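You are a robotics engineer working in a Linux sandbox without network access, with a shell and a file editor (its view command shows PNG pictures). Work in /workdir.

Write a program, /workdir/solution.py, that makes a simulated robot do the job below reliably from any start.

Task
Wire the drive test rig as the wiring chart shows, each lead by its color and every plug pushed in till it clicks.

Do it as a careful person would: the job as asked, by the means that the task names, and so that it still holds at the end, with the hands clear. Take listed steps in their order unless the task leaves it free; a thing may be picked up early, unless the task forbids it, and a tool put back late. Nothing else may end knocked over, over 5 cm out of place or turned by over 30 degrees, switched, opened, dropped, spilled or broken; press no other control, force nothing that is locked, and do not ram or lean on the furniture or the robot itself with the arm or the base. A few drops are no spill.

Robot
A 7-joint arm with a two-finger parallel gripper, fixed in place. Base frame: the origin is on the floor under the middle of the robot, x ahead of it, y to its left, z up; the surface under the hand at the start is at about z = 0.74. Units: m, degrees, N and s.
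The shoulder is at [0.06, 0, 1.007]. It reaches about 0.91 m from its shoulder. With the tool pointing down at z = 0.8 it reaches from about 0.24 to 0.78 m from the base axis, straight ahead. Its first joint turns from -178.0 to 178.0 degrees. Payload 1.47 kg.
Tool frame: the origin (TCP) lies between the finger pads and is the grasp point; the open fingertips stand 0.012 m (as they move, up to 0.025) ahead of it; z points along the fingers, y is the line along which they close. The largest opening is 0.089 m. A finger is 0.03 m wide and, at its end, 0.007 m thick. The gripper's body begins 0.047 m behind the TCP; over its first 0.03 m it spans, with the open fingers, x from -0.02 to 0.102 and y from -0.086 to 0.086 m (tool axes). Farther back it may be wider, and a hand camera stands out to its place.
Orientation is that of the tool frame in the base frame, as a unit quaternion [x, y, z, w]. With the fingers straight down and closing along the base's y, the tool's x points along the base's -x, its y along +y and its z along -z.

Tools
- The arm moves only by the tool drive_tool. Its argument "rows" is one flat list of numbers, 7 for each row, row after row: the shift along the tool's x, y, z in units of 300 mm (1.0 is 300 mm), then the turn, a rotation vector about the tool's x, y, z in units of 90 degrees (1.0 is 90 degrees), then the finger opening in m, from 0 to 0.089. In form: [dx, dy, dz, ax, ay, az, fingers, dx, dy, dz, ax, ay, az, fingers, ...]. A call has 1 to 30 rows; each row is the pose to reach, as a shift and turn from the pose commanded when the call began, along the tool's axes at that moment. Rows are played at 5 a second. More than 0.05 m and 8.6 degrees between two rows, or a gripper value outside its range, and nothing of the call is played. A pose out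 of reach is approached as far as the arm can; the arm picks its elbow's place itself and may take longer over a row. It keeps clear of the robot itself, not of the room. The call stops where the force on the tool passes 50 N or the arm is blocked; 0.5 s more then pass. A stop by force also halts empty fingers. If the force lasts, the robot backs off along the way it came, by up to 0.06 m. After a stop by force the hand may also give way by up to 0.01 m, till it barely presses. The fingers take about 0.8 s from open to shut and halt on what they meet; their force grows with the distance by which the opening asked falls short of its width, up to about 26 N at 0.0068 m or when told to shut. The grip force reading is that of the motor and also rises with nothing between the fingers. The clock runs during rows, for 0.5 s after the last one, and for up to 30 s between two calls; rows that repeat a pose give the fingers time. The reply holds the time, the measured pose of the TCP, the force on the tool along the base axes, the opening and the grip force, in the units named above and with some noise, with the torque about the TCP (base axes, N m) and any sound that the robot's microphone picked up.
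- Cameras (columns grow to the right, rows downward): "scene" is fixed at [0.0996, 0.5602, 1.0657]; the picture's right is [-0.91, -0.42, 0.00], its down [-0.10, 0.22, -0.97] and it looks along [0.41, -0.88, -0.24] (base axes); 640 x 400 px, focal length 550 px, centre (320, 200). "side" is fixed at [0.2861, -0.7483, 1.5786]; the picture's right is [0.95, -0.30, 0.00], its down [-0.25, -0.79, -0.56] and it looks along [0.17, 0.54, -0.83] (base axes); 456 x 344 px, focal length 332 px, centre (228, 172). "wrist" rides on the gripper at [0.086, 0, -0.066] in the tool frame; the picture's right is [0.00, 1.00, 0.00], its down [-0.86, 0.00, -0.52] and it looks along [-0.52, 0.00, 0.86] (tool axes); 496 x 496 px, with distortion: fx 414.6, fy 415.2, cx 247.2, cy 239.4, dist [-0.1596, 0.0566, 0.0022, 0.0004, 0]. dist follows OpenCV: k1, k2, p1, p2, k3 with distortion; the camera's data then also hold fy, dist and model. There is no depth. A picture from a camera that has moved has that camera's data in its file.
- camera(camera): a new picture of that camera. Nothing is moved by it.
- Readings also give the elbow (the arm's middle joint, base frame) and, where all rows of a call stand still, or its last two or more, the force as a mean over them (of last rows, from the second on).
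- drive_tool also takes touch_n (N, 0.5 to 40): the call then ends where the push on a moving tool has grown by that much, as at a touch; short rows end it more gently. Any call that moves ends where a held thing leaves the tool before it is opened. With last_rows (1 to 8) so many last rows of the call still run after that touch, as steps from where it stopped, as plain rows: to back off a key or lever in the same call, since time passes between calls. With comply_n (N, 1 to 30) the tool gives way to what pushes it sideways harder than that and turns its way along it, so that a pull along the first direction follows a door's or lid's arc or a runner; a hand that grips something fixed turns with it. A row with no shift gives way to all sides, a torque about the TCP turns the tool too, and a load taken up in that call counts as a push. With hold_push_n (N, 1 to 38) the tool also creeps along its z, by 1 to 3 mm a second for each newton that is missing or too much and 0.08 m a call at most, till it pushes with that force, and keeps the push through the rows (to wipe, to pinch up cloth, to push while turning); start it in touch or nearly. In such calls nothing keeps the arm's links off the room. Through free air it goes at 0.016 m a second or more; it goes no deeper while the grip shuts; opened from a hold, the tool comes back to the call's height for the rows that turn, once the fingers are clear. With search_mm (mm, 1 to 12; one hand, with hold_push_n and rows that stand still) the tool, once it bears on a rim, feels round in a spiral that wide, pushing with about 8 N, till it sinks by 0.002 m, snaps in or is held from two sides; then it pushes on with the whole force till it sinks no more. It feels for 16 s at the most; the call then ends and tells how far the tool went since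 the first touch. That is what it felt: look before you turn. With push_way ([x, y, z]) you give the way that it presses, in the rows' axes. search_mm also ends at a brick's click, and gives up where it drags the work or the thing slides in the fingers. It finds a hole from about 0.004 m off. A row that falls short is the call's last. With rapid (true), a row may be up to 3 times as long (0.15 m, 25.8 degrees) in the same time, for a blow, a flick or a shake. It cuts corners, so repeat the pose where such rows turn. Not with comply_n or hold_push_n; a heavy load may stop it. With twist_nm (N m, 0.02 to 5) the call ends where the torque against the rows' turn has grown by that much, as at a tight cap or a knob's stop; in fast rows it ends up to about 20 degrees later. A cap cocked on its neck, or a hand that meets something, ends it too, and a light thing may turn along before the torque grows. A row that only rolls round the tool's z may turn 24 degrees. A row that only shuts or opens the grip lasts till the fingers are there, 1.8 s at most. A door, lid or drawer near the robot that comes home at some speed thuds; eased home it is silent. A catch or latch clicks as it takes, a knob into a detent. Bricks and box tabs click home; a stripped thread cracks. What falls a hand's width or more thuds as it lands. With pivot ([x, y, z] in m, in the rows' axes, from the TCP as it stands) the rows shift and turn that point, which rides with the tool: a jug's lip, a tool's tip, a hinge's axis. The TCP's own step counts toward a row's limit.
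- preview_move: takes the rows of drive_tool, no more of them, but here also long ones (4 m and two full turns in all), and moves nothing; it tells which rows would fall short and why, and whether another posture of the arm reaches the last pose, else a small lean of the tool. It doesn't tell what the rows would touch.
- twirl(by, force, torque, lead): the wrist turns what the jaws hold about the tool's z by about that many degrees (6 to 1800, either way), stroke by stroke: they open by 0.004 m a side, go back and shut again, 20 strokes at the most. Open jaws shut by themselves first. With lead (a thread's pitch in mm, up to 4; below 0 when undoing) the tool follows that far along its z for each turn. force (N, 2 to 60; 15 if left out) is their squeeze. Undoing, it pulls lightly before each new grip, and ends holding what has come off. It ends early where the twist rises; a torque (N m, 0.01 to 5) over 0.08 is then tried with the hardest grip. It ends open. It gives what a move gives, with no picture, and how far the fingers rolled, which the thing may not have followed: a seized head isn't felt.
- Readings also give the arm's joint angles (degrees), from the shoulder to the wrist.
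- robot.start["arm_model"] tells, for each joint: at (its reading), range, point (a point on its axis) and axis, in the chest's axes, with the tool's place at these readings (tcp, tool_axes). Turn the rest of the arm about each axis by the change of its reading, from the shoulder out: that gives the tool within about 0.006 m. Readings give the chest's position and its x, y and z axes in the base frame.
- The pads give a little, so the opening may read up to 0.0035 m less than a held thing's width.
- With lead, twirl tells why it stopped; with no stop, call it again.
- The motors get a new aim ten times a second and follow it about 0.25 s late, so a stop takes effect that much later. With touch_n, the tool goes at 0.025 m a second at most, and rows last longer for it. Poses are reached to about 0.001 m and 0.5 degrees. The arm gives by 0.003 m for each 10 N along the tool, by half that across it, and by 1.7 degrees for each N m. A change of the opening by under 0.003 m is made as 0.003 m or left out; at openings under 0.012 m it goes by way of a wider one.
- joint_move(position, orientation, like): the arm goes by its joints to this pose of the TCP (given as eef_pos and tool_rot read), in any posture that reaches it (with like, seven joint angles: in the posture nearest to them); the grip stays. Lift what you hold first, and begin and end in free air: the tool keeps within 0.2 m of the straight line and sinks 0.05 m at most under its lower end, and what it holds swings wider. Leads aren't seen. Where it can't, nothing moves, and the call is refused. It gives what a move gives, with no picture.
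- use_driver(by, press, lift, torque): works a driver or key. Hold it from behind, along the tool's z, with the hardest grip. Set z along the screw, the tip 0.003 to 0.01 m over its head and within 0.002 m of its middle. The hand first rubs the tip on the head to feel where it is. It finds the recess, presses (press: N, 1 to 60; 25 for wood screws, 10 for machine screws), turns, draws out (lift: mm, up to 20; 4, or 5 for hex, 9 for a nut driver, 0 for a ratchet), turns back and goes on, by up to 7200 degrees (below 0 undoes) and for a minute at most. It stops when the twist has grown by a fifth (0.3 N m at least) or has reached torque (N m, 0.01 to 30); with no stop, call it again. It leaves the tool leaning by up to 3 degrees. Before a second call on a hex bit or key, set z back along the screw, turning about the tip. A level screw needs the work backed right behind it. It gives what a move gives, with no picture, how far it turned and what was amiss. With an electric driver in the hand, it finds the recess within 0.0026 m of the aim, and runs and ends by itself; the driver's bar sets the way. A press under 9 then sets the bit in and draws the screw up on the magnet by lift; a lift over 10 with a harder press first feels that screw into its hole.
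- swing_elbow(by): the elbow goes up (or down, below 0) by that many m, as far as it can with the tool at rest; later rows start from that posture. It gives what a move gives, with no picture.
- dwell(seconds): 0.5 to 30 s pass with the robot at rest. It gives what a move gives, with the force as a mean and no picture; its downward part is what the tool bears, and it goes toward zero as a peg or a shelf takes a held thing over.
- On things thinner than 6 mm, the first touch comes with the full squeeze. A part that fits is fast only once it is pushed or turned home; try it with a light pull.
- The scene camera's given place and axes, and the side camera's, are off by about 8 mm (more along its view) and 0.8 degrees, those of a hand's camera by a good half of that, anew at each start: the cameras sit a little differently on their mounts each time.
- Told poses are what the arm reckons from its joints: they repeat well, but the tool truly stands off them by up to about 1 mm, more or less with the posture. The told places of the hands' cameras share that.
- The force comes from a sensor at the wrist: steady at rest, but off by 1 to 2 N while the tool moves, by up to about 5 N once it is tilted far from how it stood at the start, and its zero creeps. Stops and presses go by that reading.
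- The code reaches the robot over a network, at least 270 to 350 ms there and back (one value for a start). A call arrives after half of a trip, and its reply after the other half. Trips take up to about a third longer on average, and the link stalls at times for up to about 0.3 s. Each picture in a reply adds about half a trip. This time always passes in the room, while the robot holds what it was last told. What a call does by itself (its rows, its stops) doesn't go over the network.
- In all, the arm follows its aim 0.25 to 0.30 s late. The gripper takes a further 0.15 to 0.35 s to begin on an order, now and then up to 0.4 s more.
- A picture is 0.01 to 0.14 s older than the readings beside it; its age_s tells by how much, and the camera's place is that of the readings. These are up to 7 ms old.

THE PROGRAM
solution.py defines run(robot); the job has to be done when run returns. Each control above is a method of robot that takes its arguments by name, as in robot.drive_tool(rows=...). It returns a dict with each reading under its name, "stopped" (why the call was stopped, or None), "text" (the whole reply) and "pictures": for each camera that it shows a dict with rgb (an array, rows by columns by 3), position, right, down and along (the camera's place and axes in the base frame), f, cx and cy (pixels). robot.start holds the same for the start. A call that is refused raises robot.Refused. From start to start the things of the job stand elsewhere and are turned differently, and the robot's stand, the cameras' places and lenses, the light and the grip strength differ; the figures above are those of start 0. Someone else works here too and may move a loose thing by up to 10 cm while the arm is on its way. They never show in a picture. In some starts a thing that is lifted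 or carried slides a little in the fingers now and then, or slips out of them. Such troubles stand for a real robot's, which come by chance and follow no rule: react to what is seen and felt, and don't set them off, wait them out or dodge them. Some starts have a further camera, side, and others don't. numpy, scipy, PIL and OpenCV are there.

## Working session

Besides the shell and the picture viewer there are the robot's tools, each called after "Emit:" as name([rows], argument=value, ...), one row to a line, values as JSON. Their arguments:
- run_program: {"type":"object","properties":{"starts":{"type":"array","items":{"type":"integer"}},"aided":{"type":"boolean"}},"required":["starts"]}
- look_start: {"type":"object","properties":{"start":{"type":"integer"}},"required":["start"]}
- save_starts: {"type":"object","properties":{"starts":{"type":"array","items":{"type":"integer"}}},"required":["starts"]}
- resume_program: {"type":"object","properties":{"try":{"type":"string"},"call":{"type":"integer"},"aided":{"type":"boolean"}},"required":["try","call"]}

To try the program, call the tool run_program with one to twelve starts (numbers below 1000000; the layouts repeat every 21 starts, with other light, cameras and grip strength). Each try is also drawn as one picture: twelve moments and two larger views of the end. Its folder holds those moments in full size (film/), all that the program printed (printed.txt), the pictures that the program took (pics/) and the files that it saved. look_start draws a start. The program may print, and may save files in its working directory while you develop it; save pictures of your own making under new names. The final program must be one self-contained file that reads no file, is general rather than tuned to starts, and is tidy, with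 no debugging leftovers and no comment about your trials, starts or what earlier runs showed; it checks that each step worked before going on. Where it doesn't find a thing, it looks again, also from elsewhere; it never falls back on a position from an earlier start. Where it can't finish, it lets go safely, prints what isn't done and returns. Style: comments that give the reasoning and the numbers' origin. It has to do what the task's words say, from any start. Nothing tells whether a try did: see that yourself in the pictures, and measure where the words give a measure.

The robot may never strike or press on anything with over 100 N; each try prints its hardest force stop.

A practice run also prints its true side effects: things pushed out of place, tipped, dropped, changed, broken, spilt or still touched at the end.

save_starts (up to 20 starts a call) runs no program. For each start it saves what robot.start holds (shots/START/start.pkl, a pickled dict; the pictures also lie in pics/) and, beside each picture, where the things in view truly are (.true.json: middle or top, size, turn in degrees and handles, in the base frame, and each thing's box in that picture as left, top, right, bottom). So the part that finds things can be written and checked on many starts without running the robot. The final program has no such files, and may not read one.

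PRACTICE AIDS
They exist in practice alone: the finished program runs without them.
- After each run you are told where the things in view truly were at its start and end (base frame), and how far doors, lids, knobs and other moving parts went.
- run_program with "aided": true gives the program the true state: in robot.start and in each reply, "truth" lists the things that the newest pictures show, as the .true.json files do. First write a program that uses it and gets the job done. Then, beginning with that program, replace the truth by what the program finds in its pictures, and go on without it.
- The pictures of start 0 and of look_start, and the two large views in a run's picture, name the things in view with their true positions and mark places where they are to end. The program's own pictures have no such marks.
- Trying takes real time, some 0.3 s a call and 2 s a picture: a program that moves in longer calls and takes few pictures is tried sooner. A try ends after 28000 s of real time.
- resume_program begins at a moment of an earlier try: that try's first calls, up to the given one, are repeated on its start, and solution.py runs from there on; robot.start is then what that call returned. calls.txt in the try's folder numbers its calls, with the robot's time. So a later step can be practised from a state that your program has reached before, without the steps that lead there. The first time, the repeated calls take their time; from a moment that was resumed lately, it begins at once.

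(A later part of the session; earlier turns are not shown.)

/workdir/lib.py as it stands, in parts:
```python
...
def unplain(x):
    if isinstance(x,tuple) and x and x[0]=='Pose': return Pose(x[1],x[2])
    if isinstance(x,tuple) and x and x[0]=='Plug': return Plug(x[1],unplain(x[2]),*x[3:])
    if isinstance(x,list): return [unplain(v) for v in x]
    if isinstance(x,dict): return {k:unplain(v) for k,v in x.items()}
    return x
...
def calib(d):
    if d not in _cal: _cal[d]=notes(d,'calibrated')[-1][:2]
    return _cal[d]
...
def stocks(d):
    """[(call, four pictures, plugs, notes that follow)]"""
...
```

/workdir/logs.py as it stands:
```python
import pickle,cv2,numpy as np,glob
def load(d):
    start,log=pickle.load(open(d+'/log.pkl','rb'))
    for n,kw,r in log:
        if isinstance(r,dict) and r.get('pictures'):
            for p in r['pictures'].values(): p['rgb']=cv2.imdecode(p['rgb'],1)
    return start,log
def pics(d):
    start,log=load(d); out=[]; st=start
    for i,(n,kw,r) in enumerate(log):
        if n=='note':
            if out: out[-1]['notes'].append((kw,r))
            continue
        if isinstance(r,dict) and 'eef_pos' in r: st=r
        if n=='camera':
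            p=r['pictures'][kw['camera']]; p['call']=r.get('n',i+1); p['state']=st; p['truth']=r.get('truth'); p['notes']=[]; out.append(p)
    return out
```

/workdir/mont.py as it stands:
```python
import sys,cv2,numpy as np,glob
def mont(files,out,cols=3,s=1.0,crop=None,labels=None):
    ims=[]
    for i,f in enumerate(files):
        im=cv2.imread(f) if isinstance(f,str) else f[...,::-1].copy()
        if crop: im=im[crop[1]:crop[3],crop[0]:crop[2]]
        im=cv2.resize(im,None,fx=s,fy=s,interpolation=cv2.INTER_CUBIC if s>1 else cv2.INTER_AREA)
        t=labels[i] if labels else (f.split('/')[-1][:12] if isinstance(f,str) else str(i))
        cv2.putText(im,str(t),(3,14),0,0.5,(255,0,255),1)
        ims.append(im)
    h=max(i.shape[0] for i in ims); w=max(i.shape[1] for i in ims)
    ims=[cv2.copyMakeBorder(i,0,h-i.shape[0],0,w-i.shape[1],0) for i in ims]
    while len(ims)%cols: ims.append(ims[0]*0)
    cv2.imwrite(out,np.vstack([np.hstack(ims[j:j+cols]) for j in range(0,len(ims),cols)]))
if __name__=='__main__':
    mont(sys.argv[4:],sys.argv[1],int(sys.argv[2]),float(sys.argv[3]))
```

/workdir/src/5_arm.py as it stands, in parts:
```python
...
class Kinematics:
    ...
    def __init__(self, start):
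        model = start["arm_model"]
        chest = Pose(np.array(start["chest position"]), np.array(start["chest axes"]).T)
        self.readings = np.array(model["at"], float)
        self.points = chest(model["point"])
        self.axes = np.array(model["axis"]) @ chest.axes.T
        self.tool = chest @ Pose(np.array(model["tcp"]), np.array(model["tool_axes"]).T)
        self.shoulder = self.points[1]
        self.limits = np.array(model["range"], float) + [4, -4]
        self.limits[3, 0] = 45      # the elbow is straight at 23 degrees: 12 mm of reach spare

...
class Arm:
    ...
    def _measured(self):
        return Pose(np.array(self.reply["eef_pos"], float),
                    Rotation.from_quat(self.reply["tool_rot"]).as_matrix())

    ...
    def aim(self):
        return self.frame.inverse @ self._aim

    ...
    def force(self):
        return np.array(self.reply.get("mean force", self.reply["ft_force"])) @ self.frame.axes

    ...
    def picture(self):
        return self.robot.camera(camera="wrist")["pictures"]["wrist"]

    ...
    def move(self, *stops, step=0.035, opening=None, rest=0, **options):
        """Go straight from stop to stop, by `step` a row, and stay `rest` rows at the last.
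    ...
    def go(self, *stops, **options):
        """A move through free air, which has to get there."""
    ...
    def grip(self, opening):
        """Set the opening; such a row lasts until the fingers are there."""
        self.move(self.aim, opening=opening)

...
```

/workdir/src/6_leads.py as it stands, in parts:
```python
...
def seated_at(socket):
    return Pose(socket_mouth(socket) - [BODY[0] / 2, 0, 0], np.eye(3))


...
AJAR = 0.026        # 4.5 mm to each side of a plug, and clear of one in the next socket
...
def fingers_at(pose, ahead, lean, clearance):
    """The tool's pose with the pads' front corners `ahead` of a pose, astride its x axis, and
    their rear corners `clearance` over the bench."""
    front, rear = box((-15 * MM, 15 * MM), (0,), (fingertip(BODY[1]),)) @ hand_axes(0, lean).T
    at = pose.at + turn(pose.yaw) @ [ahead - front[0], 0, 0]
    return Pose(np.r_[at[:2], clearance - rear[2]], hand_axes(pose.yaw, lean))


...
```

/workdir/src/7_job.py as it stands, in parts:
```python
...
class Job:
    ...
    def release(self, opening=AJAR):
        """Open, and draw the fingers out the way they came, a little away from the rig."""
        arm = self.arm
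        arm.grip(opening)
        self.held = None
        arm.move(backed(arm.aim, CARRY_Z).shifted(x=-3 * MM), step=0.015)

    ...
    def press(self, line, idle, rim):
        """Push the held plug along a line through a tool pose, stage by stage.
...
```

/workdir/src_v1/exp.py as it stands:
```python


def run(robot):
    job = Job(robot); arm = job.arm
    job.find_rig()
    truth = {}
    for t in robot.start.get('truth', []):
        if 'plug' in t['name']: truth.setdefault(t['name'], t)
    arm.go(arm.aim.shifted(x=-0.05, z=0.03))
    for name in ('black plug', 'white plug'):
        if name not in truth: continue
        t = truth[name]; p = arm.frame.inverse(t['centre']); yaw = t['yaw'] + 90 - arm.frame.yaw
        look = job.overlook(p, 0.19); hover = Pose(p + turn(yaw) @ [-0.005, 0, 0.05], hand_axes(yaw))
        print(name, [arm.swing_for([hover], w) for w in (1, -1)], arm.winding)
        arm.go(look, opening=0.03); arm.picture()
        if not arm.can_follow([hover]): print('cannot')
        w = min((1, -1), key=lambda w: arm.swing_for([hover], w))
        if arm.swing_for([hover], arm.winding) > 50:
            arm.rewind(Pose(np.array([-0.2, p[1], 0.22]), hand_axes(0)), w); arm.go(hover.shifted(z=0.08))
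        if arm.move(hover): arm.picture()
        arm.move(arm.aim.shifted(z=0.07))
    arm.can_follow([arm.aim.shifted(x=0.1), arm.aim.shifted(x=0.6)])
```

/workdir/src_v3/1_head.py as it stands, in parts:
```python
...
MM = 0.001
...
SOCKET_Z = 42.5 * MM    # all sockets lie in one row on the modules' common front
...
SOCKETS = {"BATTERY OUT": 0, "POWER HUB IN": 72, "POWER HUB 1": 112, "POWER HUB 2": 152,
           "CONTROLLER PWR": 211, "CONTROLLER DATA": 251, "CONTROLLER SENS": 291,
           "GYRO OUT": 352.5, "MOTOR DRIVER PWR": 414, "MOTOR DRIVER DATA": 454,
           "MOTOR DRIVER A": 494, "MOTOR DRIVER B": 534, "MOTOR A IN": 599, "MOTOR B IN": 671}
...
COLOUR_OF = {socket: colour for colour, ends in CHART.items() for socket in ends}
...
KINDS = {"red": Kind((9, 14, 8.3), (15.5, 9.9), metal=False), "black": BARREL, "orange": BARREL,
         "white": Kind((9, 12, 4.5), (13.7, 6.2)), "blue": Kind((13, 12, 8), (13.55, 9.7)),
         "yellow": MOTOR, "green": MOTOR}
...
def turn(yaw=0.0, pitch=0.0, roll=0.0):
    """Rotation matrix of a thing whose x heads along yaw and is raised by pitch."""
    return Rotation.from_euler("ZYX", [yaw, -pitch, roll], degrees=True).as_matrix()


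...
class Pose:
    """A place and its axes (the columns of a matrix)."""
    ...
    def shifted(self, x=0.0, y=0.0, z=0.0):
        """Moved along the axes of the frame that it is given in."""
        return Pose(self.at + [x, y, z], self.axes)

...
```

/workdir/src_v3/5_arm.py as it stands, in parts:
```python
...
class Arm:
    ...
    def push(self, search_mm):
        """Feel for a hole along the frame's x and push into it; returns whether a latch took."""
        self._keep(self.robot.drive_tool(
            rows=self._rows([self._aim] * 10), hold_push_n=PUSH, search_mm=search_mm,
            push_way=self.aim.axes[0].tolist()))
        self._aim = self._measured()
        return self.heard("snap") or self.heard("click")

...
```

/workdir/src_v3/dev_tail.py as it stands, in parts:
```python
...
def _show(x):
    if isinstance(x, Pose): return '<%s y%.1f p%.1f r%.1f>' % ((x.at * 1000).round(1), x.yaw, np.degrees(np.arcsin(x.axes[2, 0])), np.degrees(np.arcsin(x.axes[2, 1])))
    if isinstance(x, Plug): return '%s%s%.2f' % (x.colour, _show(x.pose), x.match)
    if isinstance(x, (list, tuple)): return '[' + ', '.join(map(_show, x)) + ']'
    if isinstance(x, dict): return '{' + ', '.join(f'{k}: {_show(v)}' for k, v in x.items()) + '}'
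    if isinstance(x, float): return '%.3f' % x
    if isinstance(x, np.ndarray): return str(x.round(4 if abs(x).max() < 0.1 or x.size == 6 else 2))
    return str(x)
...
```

View /workdir/v/a.png

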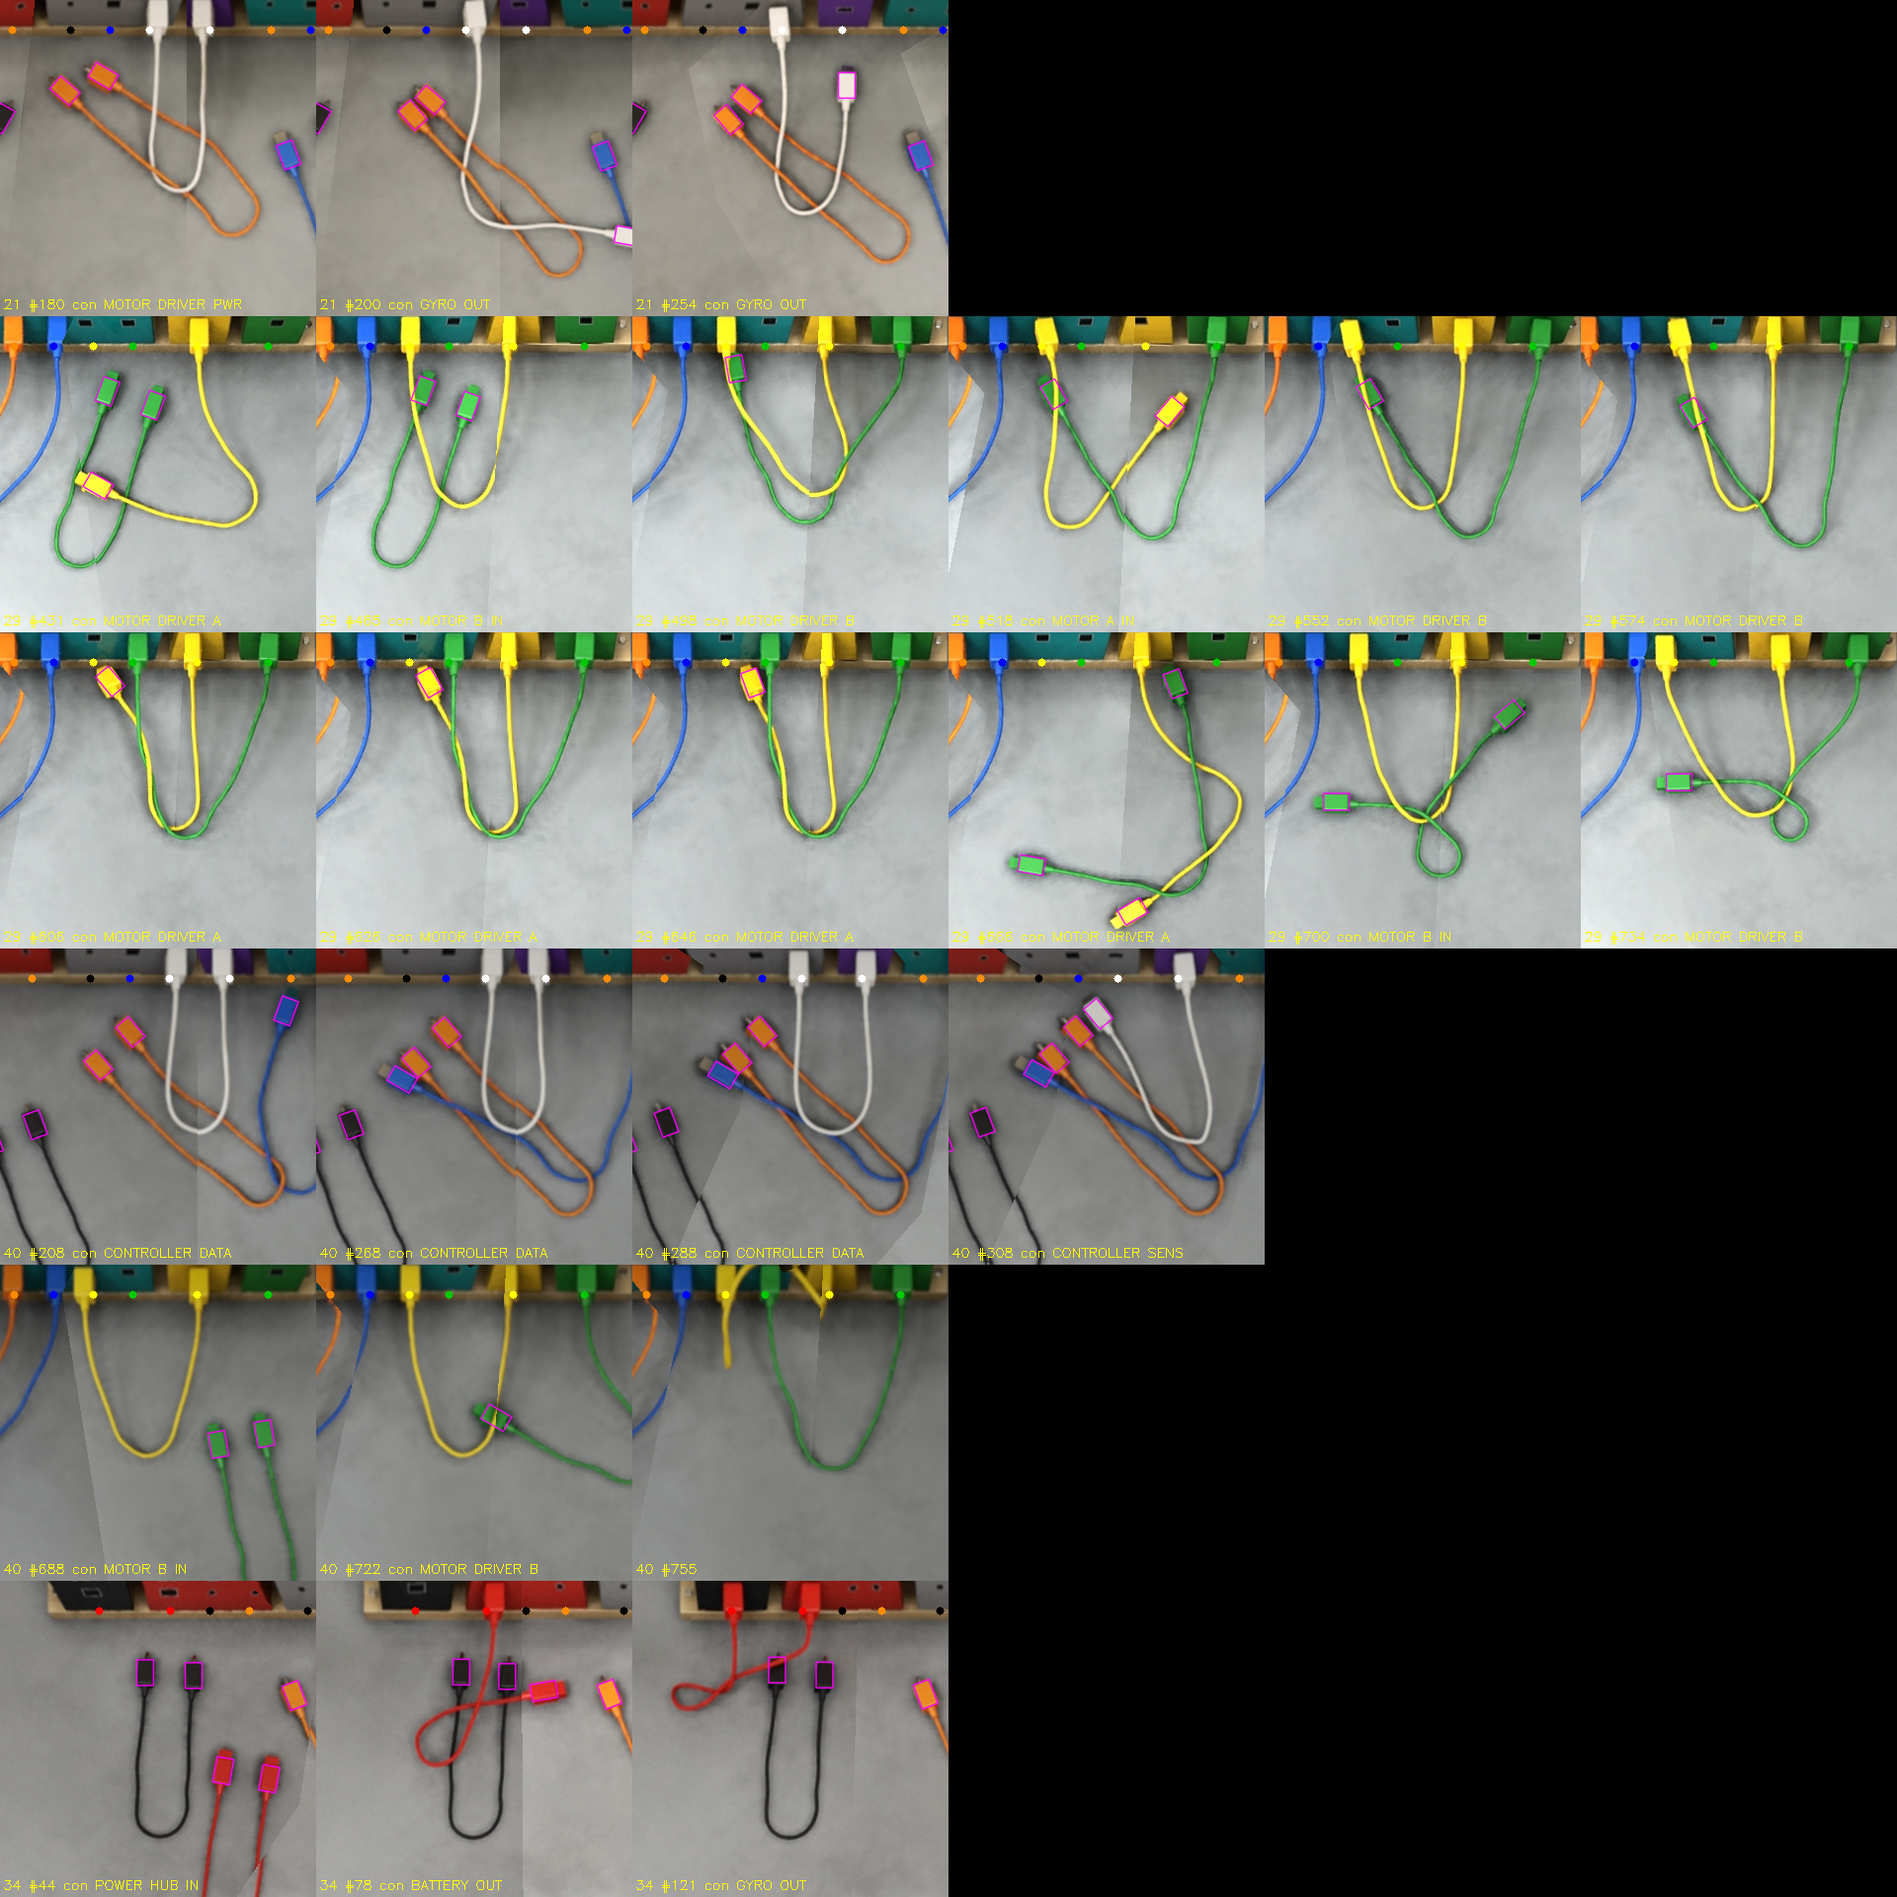

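```bash
cd /workdir && for a in 33:170:190 40:209:235 27:830:846 24:196:215; do IFS=: read s c0 c1 <<< "$a"; echo == $s; awk "/#$c0 /,/#$c1 /" runs/017_start$s/log.txt | grep -E "^(take|held|push)" | cut -c1-200; done; cat > t1.py <<'E'
from lib import *
ims=[]
for s,c0,c1 in ((33,170,190),(40,209,235),(27,830,846),(24,196,215)):
    d=f'runs/017_start{s}'; rig,me=calib(d)
    P=[p for p in pics(d) if c0<=p['call']<=c1][-2:]
    ims+=[cv2.resize(p['rgb'][40:360,90:410],None,fx=1.4,fy=1.4) for p in P]
cv2.imwrite('v/a.png',np.vstack([np.hstack(ims[0::2]),np.hstack(ims[1::2])])[...,::-1])
E
python3 t1.py
```

```text
== 33
held blue<[ -49.3 -251.4   44.5] y0.1 p-10.4 r-0.1>0.00 0.3927072 [ 0.0013 -0.      0.0012 -0.     10.6392 -0.    ] <[ -55.4 -251.3   65. ] y0.1 p-0.2 r-0.0> <[-4.7 -0.  21.8] y0.0 p-0.0 r0.1>
push -17.900 [17.77  0.49 -0.5 ] [0. 0. 0.] None
push -15.400 [15.17  0.49 -0.4 ] [0.06   0.0099 0.    ] None
push -12.900 [13.17  0.59 -0.4 ] [0.3  0.25 0.15] None
push -10.400 [10.67  0.5  -0.4 ] [ 0.25  0.07 -0.11] None
push -7.900 [ 8.67 -0.   -1.4 ] [ 3.49  0.52 -3.08] None
push -5.400 [ 7.77 -0.3  -1.3 ] [ 6.9   0.36 -4.78] None
push -2.900 [ 6.97 -0.1  -1.3 ] [10.84  0.95 -6.73] None
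push -0.400 [ 6.47 -0.1  -1.3 ] [14.13  1.14 -8.2 ] None
push 2.100 [ 5.67 -0.2  -1.4 ] [ 18.67   2.91 -10.2 ] None
push 4.600 [ 4.97 -0.4  -0.1 ] [21.78  3.46 -9.94] None
push 7.100 [ 3.87 -0.5   1.1 ] [22.38  3.06 -8.09] None
push 9.600 [ 2.67 -0.2   1.9 ] [24.41  2.82 -7.59] None
push 12.100 [ 0.77 -0.39  3.  ] [25.36  3.46 -5.93] None
push 14.600 [-0.43 -0.29  3.5 ] [26.2   2.61 -5.25] None
push 17.100 [-0.93 -0.29  3.8 ] [31.8   4.05 -8.  ] None
== 40
take blue<[ -33.  -408.9    6.5] y-19.6 p-0.0 r-0.1>0.87 0.4451113 [-0.0004 -0.      0.     -0.0589  0.0072  0.3627] [10, 0.002] 0.100 0.100 [0. 0. 0.]
held blue<[ -51.  -251.5   42.1] y-0.1 p5.3 r0.2>0.00 0.41921592 [ 0.0001  0.0002 -0.0013 -0.     -5.5039 -0.    ] <[ -60.1 -251.7   65.8] y-0.1 p-9.8 r0.6> <[-5.  -0.1 23.6] y-0.1 p10.0 r0.4>
push -17.900 [17.77  0.6  -0.72] [0. 0. 0.] None
push -15.400 [15.37  0.1  -0.72] [-0.28 -0.   -0.13] None
push -12.900 [13.47  0.9  -0.62] [-0.06 -0.    0.06] None
push -10.400 [11.07 -0.2  -0.02] [ 1.96 -1.09  0.85] None
push -7.900 [10.47 -0.1   0.98] [ 4.75 -0.78  0.  ] None
push -5.400 [ 9.57 -0.    0.68] [ 9.76  0.97 -2.75] None
push -2.900 [ 8.77 -0.11  0.58] [12.62  1.34 -3.56] None
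push -0.400 [ 7.47 -0.21  0.48] [15.76  2.76 -4.65] None
push 2.100 [ 6.17 -0.61  0.28] [17.67  2.86 -5.28] None
push 4.600 [ 5.57 -0.41  0.28] [21.18  2.93 -6.73] None
push 7.100 [ 4.97 -0.51  0.68] [24.97  4.79 -8.42] None
push 9.600 [ 3.57 -0.41  1.28] [27.4   4.61 -8.09] None
push 12.100 [ 1.37 -0.41  1.88] [27.06  4.72 -7.5 ] None
push 14.600 [-1.03 -0.41  2.58] [26.93  4.82 -6.58] None
push 17.100 [-3.13 -0.51  2.68] [28.07  4.44 -5.86] None
push 19.600 [-5.03 -0.61  3.08] [27.91  4.04 -6.  ] None
== 27
held blue<[ -51.6 -251.4   42.5] y0.0 p-3.3 r0.3>0.00 0.49213967 [-0.0008 -0.     -0.0004 -0.      3.1227  0.    ] <[ -55.6 -251.5   63.7] y0.0 p0.4 r0.4> <[-4.9 -0.1 20.8] y0.0 p-0.2 r0.1>
push -18.100 [18.47 -0.23 -0.06] [0. 0. 0.] None
push -15.600 [15.85  0.12  0.04] [ 0.27 -0.24 -0.01] None
push -13.100 [13.45 -0.02  0.04] [ 0.16 -0.63 -0.14] None
push -10.600 [11.4  -0.09 -0.16] [ 0.63  0.01 -0.14] None
push -8.100 [9.06 0.13 0.34] [ 2.7   0.08 -0.63] None
push -5.600 [ 7.51 -0.44  0.14] [ 5.44  0.22 -0.81] None
push -3.100 [ 5.39 -0.15  0.24] [ 4.55 -0.21 -0.06] None
push -0.600 [ 4.11 -0.29  0.04] [ 8.09  0.24 -1.77] None
push 1.900 [ 2.98 -0.29  0.14] [14.33  1.51 -5.26] None
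push 4.400 [ 1.92 -0.36 -0.06] [17.54  1.17 -6.81] None
push 6.900 [ 0.65 -0.08  0.14] [19.96  1.71 -6.93] None
push 9.400 [ 0.51 -0.08  0.14] [25.92  2.   -8.08] None
push 11.900 [ 0.37 -0.08  0.14] [ 32.59   2.8  -10.41] None
== 24
take blue<[ -65.7 -430.     6.4] y-13.1 p-1.8 r0.7>0.85 0.45834658 [ 0.0003 -0.     -0.0001  0.7728  1.8068 -3.1322] [10, 0.002] 0.205 0.125 [0. 0. 0.]
held blue<[ -51.3 -251.2   43.6] y0.0 p3.8 r-0.0>0.00 0.4562844 [ 0.     -0.0004  0.0011  0.     -3.832  -0.    ] <[ -61.  -250.8   65.6] y0.0 p-10.0 r0.0> <[-5.6 -0.  24.5] y-0.0 p10.0 r0.0>
push -18.000 [17.99  0.46 -0.01] [0. 0. 0.] None
push -15.500 [15.89  0.06  0.09] [ 0.3  -0.02 -0.15] None
push -13.000 [13.39 -0.14  0.79] [ 1.26 -0.01  0.45] None
push -10.500 [12.69 -0.24  1.29] [ 5.36 -0.14  1.64] None
push -8.000 [10.79 -0.34  2.59] [4.92 0.07 3.94] None
push -5.500 [10.39 -0.34  2.49] [9.03 1.33 2.2 ] None
push -3.000 [10.19 -0.14  2.19] [13.5   1.83  0.44] None
push -0.500 [10.09 -0.34  2.09] [19.55  4.08 -2.57] None
push 2.000 [ 6.39 -0.24  2.09] [19.19  3.83 -3.95] None
push 4.500 [ 6.09 -0.24  1.99] [22.44  4.43 -5.48] None
push 7.000 [ 5.69 -0.44  1.79] [26.38  6.06 -7.45] None
push 9.500 [ 4.79 -0.44  1.49] [30.17  7.57 -9.04] None
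```

View /workdir/v/a.png

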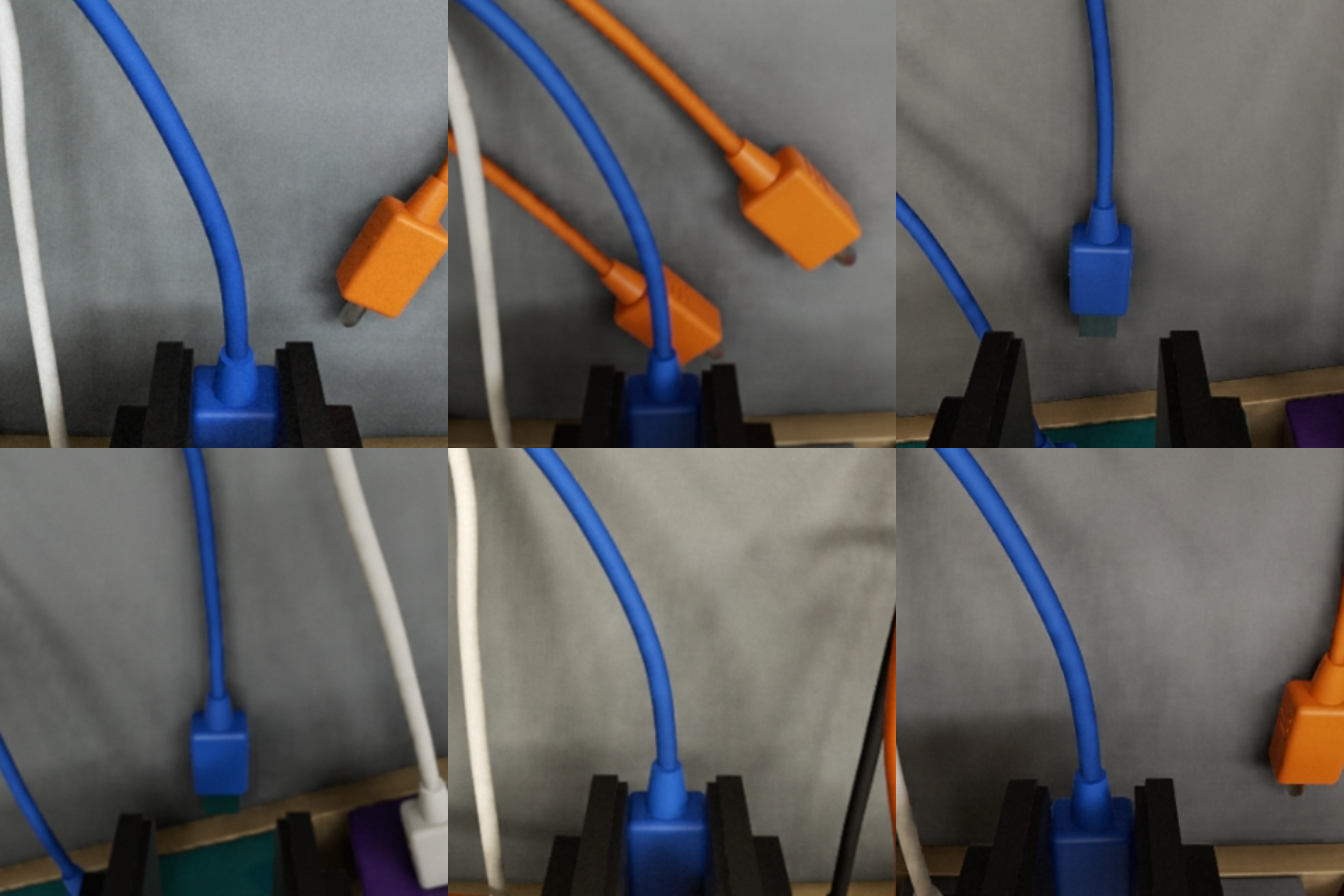

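```bash
cd /workdir && cat > t_push.py <<'E'
from lib import *
import sys
rows=[]
for d in sorted(sum([glob.glob(f'runs/{a}*') for a in sys.argv[1:]],[])):
    N=[(k,unplain(r)) for n,k,r in pickle.load(open(d+'/log.pkl','rb'))[1] if n=='note']
    cur=None
    for k,r in N:
        if k=='connect': sock=r[0]
        if k=='take': hold=r[3]; tk=r[0]
        if k=='held': cur=dict(d=d[5:],sock=sock,hold=hold,seen=r[0],fit=r[1],step=r[2],P=[],tk=tk); rows.append(cur)
        if k=='push' and cur: 
            cur['P'].append((r[0],*r[1],*r[2]))
            if r[3] and 'snap' in r[3]: cur['ok']=True; cur=None
        if k=='BLOCKED' and cur: cur['ok']=False; cur=None
pickle.dump([{k:v for k,v in r.items() if k not in('seen','tk')} for r in rows],open('v/push.pkl','wb'))
out=[]
for r in rows:
    P=np.array(r['P']); c=COLOUR_OF[r['sock']]; nose=KINDS[c].nose[0]
    i=np.argmax(P[:,4]>4.5); x3=np.interp(3,np.maximum.accumulate(P[:,4]),-P[:,1])+nose
    dz=P[i,3]-P[:2,3].mean(); st=r['step']; pit=-st[4]
    nz=st[2]/MM+np.sin(np.radians(pit))*(13+nose)
    out.append((x3,dz,st[0]/MM,st[2]/MM,pit,nz,P[:,4].max(),r['hold'][0],r['hold'][1]/MM))
    if not r.get('ok') or abs(dz)>1 or abs(pit)>6 or P[:,4].max()>20:
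        print(r['d'][4:],r['sock'][:16].ljust(16),r['hold'],'ok' if r.get('ok') else 'NO','touch %.1f dz %.1f dy %.1f| fit x %.1f z %.1f pitch %.1f nose z %.1f | Fmax %.0f fit %.2f'%(x3,dz,P[i,2]-P[:2,2].mean(),*out[-1][2:7],r['fit']))
out=np.array(out); print(len(out)); print(out.mean(0)); print(out.std(0)); print(np.corrcoef(out.T)[:2].round(2))
for h in (0,10,20): print(h,(out[:,7]==h).sum(),out[out[:,7]==h].mean(0).round(1))
E
python3 t_push.py 017
```

```text
start21 GYRO OUT         [10, 0.005] NO touch 4.9 dz 0.3 dy -0.1| fit x -3.1 z 3.1 pitch -0.8 nose z 2.8 | Fmax 16 fit 0.46
start24 CONTROLLER DATA  [10, 0.002] NO touch -0.1 dz 1.2 dy -0.5| fit x 0.0 z 1.1 pitch 3.8 nose z 2.8 | Fmax 30 fit 0.46
start24 BATTERY OUT      [0, 0.002] NO touch 1.9 dz 0.6 dy 0.1| fit x 0.0 z 0.2 pitch -2.5 nose z -0.8 | Fmax 14 fit 0.48
start27 CONTROLLER DATA  [0, 0.002] NO touch 4.1 dz 0.1 dy -0.4| fit x -0.8 z -0.4 pitch -3.1 nose z -1.8 | Fmax 33 fit 0.49
start27 MOTOR DRIVER PWR [20, 0.002] NO touch 0.7 dz 0.2 dy 0.0| fit x 0.6 z 3.1 pitch 5.2 nose z 5.2 | Fmax 15 fit 0.41
start27 MOTOR DRIVER PWR [0, 0.002] ok touch 3.2 dz 2.6 dy -0.2| fit x 0.0 z 0.8 pitch 2.1 nose z 1.6 | Fmax 17 fit 0.45
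start27 CONTROLLER DATA  [0, 0.002] ok touch 4.0 dz 1.1 dy -0.2| fit x -0.1 z 0.1 pitch -3.3 nose z -1.4 | Fmax 14 fit 0.48
start27 MOTOR DRIVER PWR [0, 0.002] NO touch 1.7 dz 1.9 dy -0.3| fit x 0.5 z 0.9 pitch 4.9 nose z 2.9 | Fmax 30 fit 0.47
start27 MOTOR DRIVER PWR [0, 0.002] ok touch 1.5 dz 0.2 dy -0.2| fit x 0.3 z 1.4 pitch 2.8 nose z 2.5 | Fmax 24 fit 0.47
start27 GYRO OUT         [20, 0.002] NO touch 4.0 dz 0.3 dy -0.0| fit x 1.3 z 2.8 pitch 6.2 nose z 5.2 | Fmax 35 fit 0.45
start29 BATTERY OUT      [10, 0.002] NO touch 1.4 dz -0.1 dy -0.1| fit x -0.1 z -0.3 pitch -1.5 nose z -0.9 | Fmax 13 fit 0.48
start29 MOTOR DRIVER A   [0, 0.002] ok touch 1.3 dz 2.0 dy 0.5| fit x 0.0 z 0.8 pitch 2.3 nose z 1.7 | Fmax 13 fit 0.51
start32 BATTERY OUT      [0, 0.002] NO touch 2.1 dz -0.1 dy -0.0| fit x -0.3 z 0.1 pitch -2.3 nose z -0.8 | Fmax 12 fit 0.47
start33 CONTROLLER SENS  [0, 0.002] ok touch 1.4 dz -1.1 dy -0.3| fit x 0.8 z -1.3 pitch -3.4 nose z -2.6 | Fmax 16 fit 0.45
start33 CONTROLLER DATA  [0, 0.002] NO touch 4.0 dz -0.9 dy -0.8| fit x 1.3 z 1.2 pitch -10.6 nose z -3.6 | Fmax 32 fit 0.39
start34 BATTERY OUT      [10, 0.002] NO touch 2.4 dz -0.5 dy 0.3| fit x 0.6 z 0.3 pitch 1.1 nose z 0.7 | Fmax 32 fit 0.42
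start34 POWER HUB 2      [0, 0.002] ok touch 1.5 dz 1.1 dy -0.6| fit x 1.5 z 0.5 pitch -2.0 nose z -0.2 | Fmax 15 fit 0.46
start38 BATTERY OUT      [0, 0.002] NO touch 1.1 dz 0.5 dy -0.3| fit x 0.7 z 0.1 pitch -2.6 nose z -0.9 | Fmax 13 fit 0.46
start40 BATTERY OUT      [10, 0.002] ok touch 1.6 dz 0.0 dy -0.8| fit x 0.1 z 1.8 pitch 7.9 nose z 4.8 | Fmax 15 fit 0.42
start40 CONTROLLER DATA  [10, 0.002] NO touch 2.2 dz 1.7 dy -0.5| fit x 0.1 z -1.3 pitch 5.5 nose z 1.2 | Fmax 28 fit 0.42
180
[ 1.872  0.137  0.666  0.144 -2.252 -0.758 14.691  2.111  2.133]
[1.076 0.519 0.756 0.797 2.129 1.372 3.708 5.054 0.618]
[[ 1.    0.14 -0.51 -0.26 -0.13 -0.27  0.19 -0.05  0.  ]
 [ 0.14  1.   -0.07  0.12  0.39  0.31  0.16  0.04 -0.07]]
0 149 [ 1.9  0.1  0.7  0.1 -2.8 -1.  14.3  0.   2.1]
10 25 [ 1.8  0.2  0.6  0.3 -0.1  0.3 16.1 10.   2.6]
20 5 [ 1.4  0.2  1.3  1.7  2.3  2.5 18.6 20.   2. ]
```

```bash
cd /workdir && cat src/exp.py; sed -n '188,192p' runs/017_start33/calls.txt | cut -c1-150; grep -E "#18[89] |#190 " runs/017_start33/log.txt | cut -c1-120; cat > t1.py <<'E'
from lib import *
R=pickle.load(open('v/push.pkl','rb'))
for s in SOCKETS:
    A=np.array([[r['P'][-1][i] for i in (1,2,3,4,5,6)] for r in R if r['sock']==s and r.get('ok')]); B=np.array([np.array(r['P'])[:2,2:4].mean(0) for r in R if r['sock']==s and r.get('ok')])
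    print(s.ljust(18),len(A),A.mean(0).round(2),B.mean(0).round(2))
E
python3 t1.py
```

```text
def run(robot):
    arm = Arm(robot)
    cam = robot.start['pictures']['scene']
    c, along = np.array(cam['position']), np.array(cam['along'])
    at = c + 0.42 * along; at[2] = c[2] - 0.16
    yaw = np.degrees(np.arctan2(*(c - at)[1::-1]))
    out = []
    for dy, op in ((180, 0.026), (180, 0.034), (90, 0.026)):
        y = wrapped(yaw + dy)
        arm.move(Pose(at, hand_axes(y)), opening=op, rest=3)
        p = robot.camera(camera='scene')
        print(y, arm.reply['text'][:100])
188 323.1 s drive_tool
189 324.7 s drive_tool
190 327.9 s drive_tool
191 329.2 s drive_tool
192 342.7 s drive_tool
      #188 drive t=323.1 p=[0.5426, 0.1528, 0.8009] F=[-26.47, -2.53, 5.03] gap=0.0168 q=[-21, 28, 41, 117, -25, 46, -14
      #189 drive t=324.7 p=[0.5431, 0.1528, 0.8006] F=[-32.07, -3.97, 7.78] gap=0.0168 q=[-21, 28, 41, 117, -25, 45, -14
      #190 drive t=327.9 p=[0.5244, 0.1516, 0.8048] F=[-0.4, 0.2, -0.3] gap=0.0173 q=[-23, 24, 42, 123, -24, 42, -145]  
BATTERY OUT        6 [-0.3  -0.04  0.22 11.51  4.03 -2.86] [ 0.21 -0.03]
POWER HUB IN       12 [-0.28 -0.43  0.28 11.65  3.56 -3.28] [0.05 0.22]
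POWER HUB 1        12 [-0.35 -0.2   0.23 10.18  2.57 -2.69] [-0.    0.07]
POWER HUB 2        12 [-0.54 -0.16  0.08 10.86  2.58 -3.21] [-0.01 -0.  ]
CONTROLLER PWR     12 [ 0.52 -0.18  0.32  9.94  1.62 -2.37] [ 0.06 -0.01]
CONTROLLER DATA    11 [-0.29 -0.26  0.28 11.77  1.52 -3.39] [0.14 0.09]
CONTROLLER SENS    13 [-0.17 -0.33 -0.25 10.68  1.09 -4.48] [0.06 0.02]
GYRO OUT           13 [-0.04 -0.26 -0.12  9.76  0.15 -4.32] [0.12 0.1 ]
MOTOR DRIVER PWR   14 [-0.34 -0.11  0.43 11.38 -0.03 -3.69] [0.13 0.2 ]
MOTOR DRIVER DATA  12 [-0.72 -0.09  0.3  10.45 -0.24 -3.42] [0.06 0.06]
MOTOR DRIVER A     13 [-0.37 -0.02  0.11 10.17 -0.7  -3.55] [-0.19  0.09]
MOTOR DRIVER B     12 [-0.6  -0.06  0.28 10.59 -0.97 -3.58] [-0.28  0.1 ]
MOTOR A IN         13 [-0.38  0.36  0.05 10.09 -1.15 -3.11] [0.04 0.07]
MOTOR B IN         12 [-0.66  0.43  0.3  11.32 -1.74 -2.71] [-0.16  0.05]
```

```bash
cd /workdir && cat > t1.py <<'E'
from lib import *
out={}
for s,call,sock,lean in ((33,189,'CONTROLLER DATA',0),(27,845,'CONTROLLER DATA',0),(40,234,'CONTROLLER DATA',10),(34,99,'BATTERY OUT',10)):
    d=f'runs/017_start{s}'; x=[x for x in stocks(d) if x['call']>call][0]; rig,me=x['cal']; start,log=load(d)
    r=[r for n,k,r in log if isinstance(r,dict) and r.get('n')==call][0]
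    out[tuple(r['eef_pos'])]=dict(at=rig.at.tolist(),yaw=float(rig.yaw),me=me.tolist(),sock=sock,lean=lean,model=start['arm_model'])
open('src/exp.py','w').write('\nCASES = '+repr(out).replace('np.float64','')+'''
def run(robot):
    c = min(CASES.items(), key=lambda kv: np.linalg.norm(np.subtract(kv[0], robot.start['eef_pos'])))[1]
    robot.start['arm_model'] = c['model']
    job = Job(robot); arm = job.arm
    arm.frame = Pose(np.array(c['at']), turn(c['yaw'])); arm.mount_error = np.array(c['me'])
    arm.opening = 0.0
    def say(t): print(t, _show(arm.pose), arm.force.round(1), arm.gap, arm.reply.get('heard'))
    say('start')
    for i in range(8):
        if arm.force[0] > -1: break
        arm.move(arm.aim.shifted(x=max(-0.008, min(-0.001, 0.35 * MM * arm.force[0]))), step=1.5 * MM, rest=2); say('ease')
    arm._aim = arm._measured()
    arm.picture()
    arm.grip(AJAR); say('open'); arm.picture()
    tool = fingers_at(seated_at(c['sock']), -2 * MM, c['lean'], SOCKET_Z - 5 * MM)
    arm.go(tool, step=0.003, rest=2); say('there'); idle = arm.force; arm.picture()
    arm.grip(0.0); say('shut'); arm.picture()
    print(job.press(tool, idle, -np.inf)); say('end'); arm.picture()
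    job.release()
''')
E
python3 t1.py; ./build.sh src/exp.py src/dev_tail.py
```

```text
(no output)
```

Emit:
resume_program(try="017_start33", call=189)

```text
start 33: the program ran to its end; ended at 361 s after 24 calls; force stops 0; side effects: none; picture: runs/018_start33/film.png
truly, at the start (base frame, m): red lead middle [0.377, 0.339, 0.743]; red plug middle [0.443, 0.412, 0.746], turned -55.0 degrees; red plug middle [0.466, 0.369, 0.746], turned -55.0 degrees; black lead middle [0.349, 0.362, 0.745]; black plug middle [0.442, 0.306, 0.747], turned -131.0 degrees; black plug middle [0.385, 0.269, 0.748], turned -140.0 degrees; orange lead middle [0.382, 0.26, 0.743]; orange plug middle [0.509, 0.235, 0.746], turned -112.0 degrees; orange plug middle [0.49, 0.191, 0.746], turned -115.0 degrees; white lead middle [0.347, 0.042, 0.744]; white plug middle [0.431, 0.092, 0.746], turned -71.0 degrees; white plug middle [0.439, 0.049, 0.746], turned -71.0 degrees; blue lead middle [0.37, -0.02, 0.744]; blue plug middle [0.483, -0.009, 0.746], turned -101.0 degrees; blue plug middle [0.487, -0.058, 0.746], turned -95.0 degrees; yellow lead middle [0.344, -0.154, 0.744]
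truly, at the end (base frame, m): red lead middle [0.377, 0.339, 0.743]; red plug middle [0.443, 0.412, 0.746], turned -55.0 degrees; red plug middle [0.466, 0.369, 0.746], turned -55.0 degrees; black lead middle [0.349, 0.362, 0.745]; black plug middle [0.442, 0.306, 0.747], turned -131.0 degrees; black plug middle [0.385, 0.269, 0.748], turned -140.0 degrees; orange lead middle [0.382, 0.26, 0.743]; orange plug middle [0.509, 0.235, 0.746], turned -112.0 degrees; orange plug middle [0.49, 0.191, 0.746], turned -115.0 degrees; white lead middle [0.455, 0.081, 0.766]; white plug middle [0.546, 0.112, 0.782], turned -90.0 degrees; white plug middle [0.546, 0.051, 0.782], turned -90.0 degrees; blue lead middle [0.443, 0.049, 0.762]; blue plug middle [0.543, 0.152, 0.781], turned -89.0 degrees; blue plug middle [0.548, -0.051, 0.782], turned -90.0 degrees; yellow lead middle [0.344, -0.154, 0.744]
start <[ -16.6 -250.8   60.5] y0.1 p1.6 r-0.1> [-32.1  -3.9   7.8] 0.0168 None
ease <[ -16.6 -250.9   60.4] y0.2 p1.3 r0.0> [-15.1  -0.2  -0.4] 0.0168 None
ease <[ -16.8 -250.9   60.2] y0.1 p0.7 r0.1> [-4.   0.9 -5. ] 0.0168 None
ease <[ -16.9 -250.9   60.2] y0.1 p0.6 r0.2> [-1.4  2.2 -8.8] 0.0168 None
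ease <[ -16.9 -250.9   60.2] y0.1 p0.6 r0.2> [ -1.8   2.3 -10. ] 0.0168 None
ease <[ -17.  -251.    60.2] y0.1 p0.5 r0.2> [  0.    3.1 -11.1] 0.0168 None
open <[ -16.6 -249.9   61.5] y0.1 p0.1 r0.2> [-3.2  1.2 -1. ] 0.0255 None
there <[ -30.5 -251.9   67.3] y0.1 p-0.6 r-0.1> [-0.4  0.1 -0.1] 0.026 None
shut <[ -30.5 -251.4   67.4] y0.2 p-0.6 r-0.0> [-0.5  0.6 -0. ] 0.0173 None
(False, -inf)
end <[ -22.3 -250.4   60.9] y-0.0 p2.5 r-0.5> [-30.2  -3.2  11.7] 0.0173 None
wall 25 cpu 1 calls 24
```

Emit:
resume_program(try="017_start34", call=99)

```text
start 34: the program ran to its end; ended at 197 s after 18 calls; force stops 0; side effects: none; picture: runs/019_start34/film.png
truly, at the start (base frame, m): red lead middle [0.511, -0.06, 0.743]; red plug middle [0.586, -0.12, 0.746], turned -143.0 degrees; red plug middle [0.547, -0.149, 0.746], turned -143.0 degrees; black lead middle [0.63, -0.077, 0.743]; black plug middle [0.712, -0.136, 0.746], turned -139.0 degrees; black plug middle [0.676, -0.167, 0.746], turned -140.0 degrees; orange lead middle [0.462, -0.203, 0.742]; orange plug middle [0.589, -0.226, 0.746], turned -111.0 degrees; orange plug middle [0.572, -0.271, 0.746], turned -111.0 degrees; white lead middle [0.43, -0.266, 0.743]; white plug middle [0.519, -0.304, 0.746], turned -128.0 degrees; white plug middle [0.489, -0.342, 0.746], turned -128.0 degrees; blue lead middle [0.37, -0.302, 0.743]; blue plug middle [0.458, -0.38, 0.746], turned -143.0 degrees; blue plug middle [0.42, -0.409, 0.746], turned -143.0 degrees; yellow lead middle [0.277, -0.427, 0.743]
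truly, at the end (base frame, m): red lead middle [0.739, -0.095, 0.763]; red plug middle [0.777, -0.137, 0.783], turned -135.0 degrees; red plug middle [0.727, -0.188, 0.782], turned -135.0 degrees; black lead middle [0.63, -0.077, 0.743]; black plug middle [0.712, -0.136, 0.746], turned -139.0 degrees; black plug middle [0.676, -0.168, 0.746], turned -139.0 degrees; orange lead middle [0.462, -0.203, 0.742]; orange plug middle [0.589, -0.226, 0.746], turned -111.0 degrees; orange plug middle [0.572, -0.271, 0.746], turned -111.0 degrees; white lead middle [0.43, -0.266, 0.743]; white plug middle [0.519, -0.304, 0.746], turned -128.0 degrees; white plug middle [0.489, -0.342, 0.746], turned -128.0 degrees; blue lead middle [0.37, -0.302, 0.743]; blue plug middle [0.458, -0.38, 0.746], turned -143.0 degrees; blue plug middle [0.42, -0.409, 0.746], turned -143.0 degrees; yellow lead middle [0.277, -0.427, 0.743]
start <[-22.5   0.1  66.3] y0.3 p-8.6 r-0.3> [-31.9 -13.4   9.1] 0.0172 None
ease <[-22.6  -0.2  65.9] y0.3 p-9.5 r-0.1> [-14.6  -6.    4. ] 0.0172 None
ease <[-23.   -0.3  65.5] y0.4 p-10.1 r0.2> [-2.8 -0.6 -1.1] 0.0172 None
ease <[-23.1  -0.4  65.4] y0.4 p-10.2 r0.3> [-0.2  0.6 -2.4] 0.0172 None
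open <[-23.3  -0.6  66. ] y0.4 p-10.3 r0.3> [-0.2 -0.2 -1.4] 0.026 None
there <[-34.5   0.2  65.6] y-0.1 p-10.2 r0.3> [-0.2 -0.4 -0.4] 0.026 None
shut <[-34.5   0.2  65.4] y-0.0 p-10.2 r0.2> [-0.5 -0.7 -0.4] 0.0172 None
(True, -inf)
end <[-32.5   0.2  65.3] y-0.1 p-9.9 r-0.2> [-4.5 -2.1  0.4] 0.0172 None
wall 17 cpu 1 calls 18
```

Emit:
resume_program(try="017_start40", call=234)

```text
start 40: the program ran to its end; ended at 446 s after 23 calls; force stops 0; side effects: none; picture: runs/020_start40/film.png
truly, at the start (base frame, m): red lead middle [0.367, 0.482, 0.743]; red plug middle [0.457, 0.515, 0.746], turned -85.0 degrees; red plug middle [0.462, 0.468, 0.746], turned -85.0 degrees; black lead middle [0.362, 0.335, 0.743]; black plug middle [0.444, 0.394, 0.746], turned -68.0 degrees; black plug middle [0.462, 0.35, 0.746], turned -68.0 degrees; orange lead middle [0.418, 0.245, 0.744]; orange plug middle [0.537, 0.293, 0.746], turned -77.0 degrees; orange plug middle [0.547, 0.247, 0.746], turned -78.0 degrees; white lead middle [0.459, 0.148, 0.75]; white plug middle [0.548, 0.176, 0.746], turned -86.0 degrees; white plug middle [0.552, 0.128, 0.746], turned -86.0 degrees; blue lead middle [0.375, 0.162, 0.743]; blue plug middle [0.48, 0.113, 0.746], turned -126.0 degrees; blue plug middle [0.456, 0.072, 0.746], turned -126.0 degrees; yellow lead middle [0.39, -0.023, 0.743]
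truly, at the end (base frame, m): red lead middle [0.505, 0.467, 0.765]; red plug middle [0.596, 0.503, 0.782], turned -90.0 degrees; red plug middle [0.596, 0.431, 0.782], turned -90.0 degrees; black lead middle [0.362, 0.335, 0.743]; black plug middle [0.444, 0.394, 0.746], turned -68.0 degrees; black plug middle [0.462, 0.35, 0.746], turned -68.0 degrees; orange lead middle [0.449, 0.178, 0.743]; orange plug middle [0.521, 0.284, 0.746], turned -45.0 degrees; orange plug middle [0.555, 0.252, 0.746], turned -44.0 degrees; white lead middle [0.505, 0.181, 0.774]; white plug middle [0.596, 0.212, 0.782], turned -90.0 degrees; white plug middle [0.596, 0.151, 0.782], turned -90.0 degrees; blue lead middle [0.49, 0.133, 0.753]; blue plug middle [0.586, 0.251, 0.746], turned -55.0 degrees; blue plug middle [0.598, 0.049, 0.782], turned -90.0 degrees; yellow lead middle [0.39, -0.023, 0.743]
start <[ -16.4 -250.6   61.5] y0.1 p-7.5 r-0.0> [-33.6  -5.7   9. ] 0.0168 None
ease <[ -16.6 -250.7   61.4] y0.0 p-7.9 r0.3> [-18.3  -1.9   2.2] 0.0168 None
ease <[ -17.3 -250.5   61.3] y0.0 p-8.8 r0.5> [-5.   1.9 -3. ] 0.0168 None
ease <[ -17.5 -250.6   61.5] y0.0 p-8.9 r0.5> [-1.7  2.5 -5.3] 0.0168 None
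ease <[ -17.6 -250.6   61.4] y0.0 p-9.2 r0.3> [-1.5  2.4 -5.7] 0.0173 None
ease <[ -17.8 -250.7   61.4] y0.0 p-9.3 r0.5> [ 0.4  3.5 -7.5] 0.0173 None
open <[ -17.6 -250.8   61.8] y0.0 p-8.9 r0.5> [-1.4  0.4 -0.1] 0.026 None
there <[ -33.9 -251.7   68.5] y-0.1 p-10.8 r-0.2> [-0.3 -0.   0. ] 0.026 None
shut <[ -34.1 -251.4   68.3] y-0.0 p-10.8 r-0.2> [-0.3  0.4  0.1] 0.0173 None
(False, -inf)
end <[ -16.8 -250.7   64.7] y0.1 p-9.5 r-0.1> [-6.8 -0.6  2.1] 0.0 None
wall 38 cpu 1 calls 23
```

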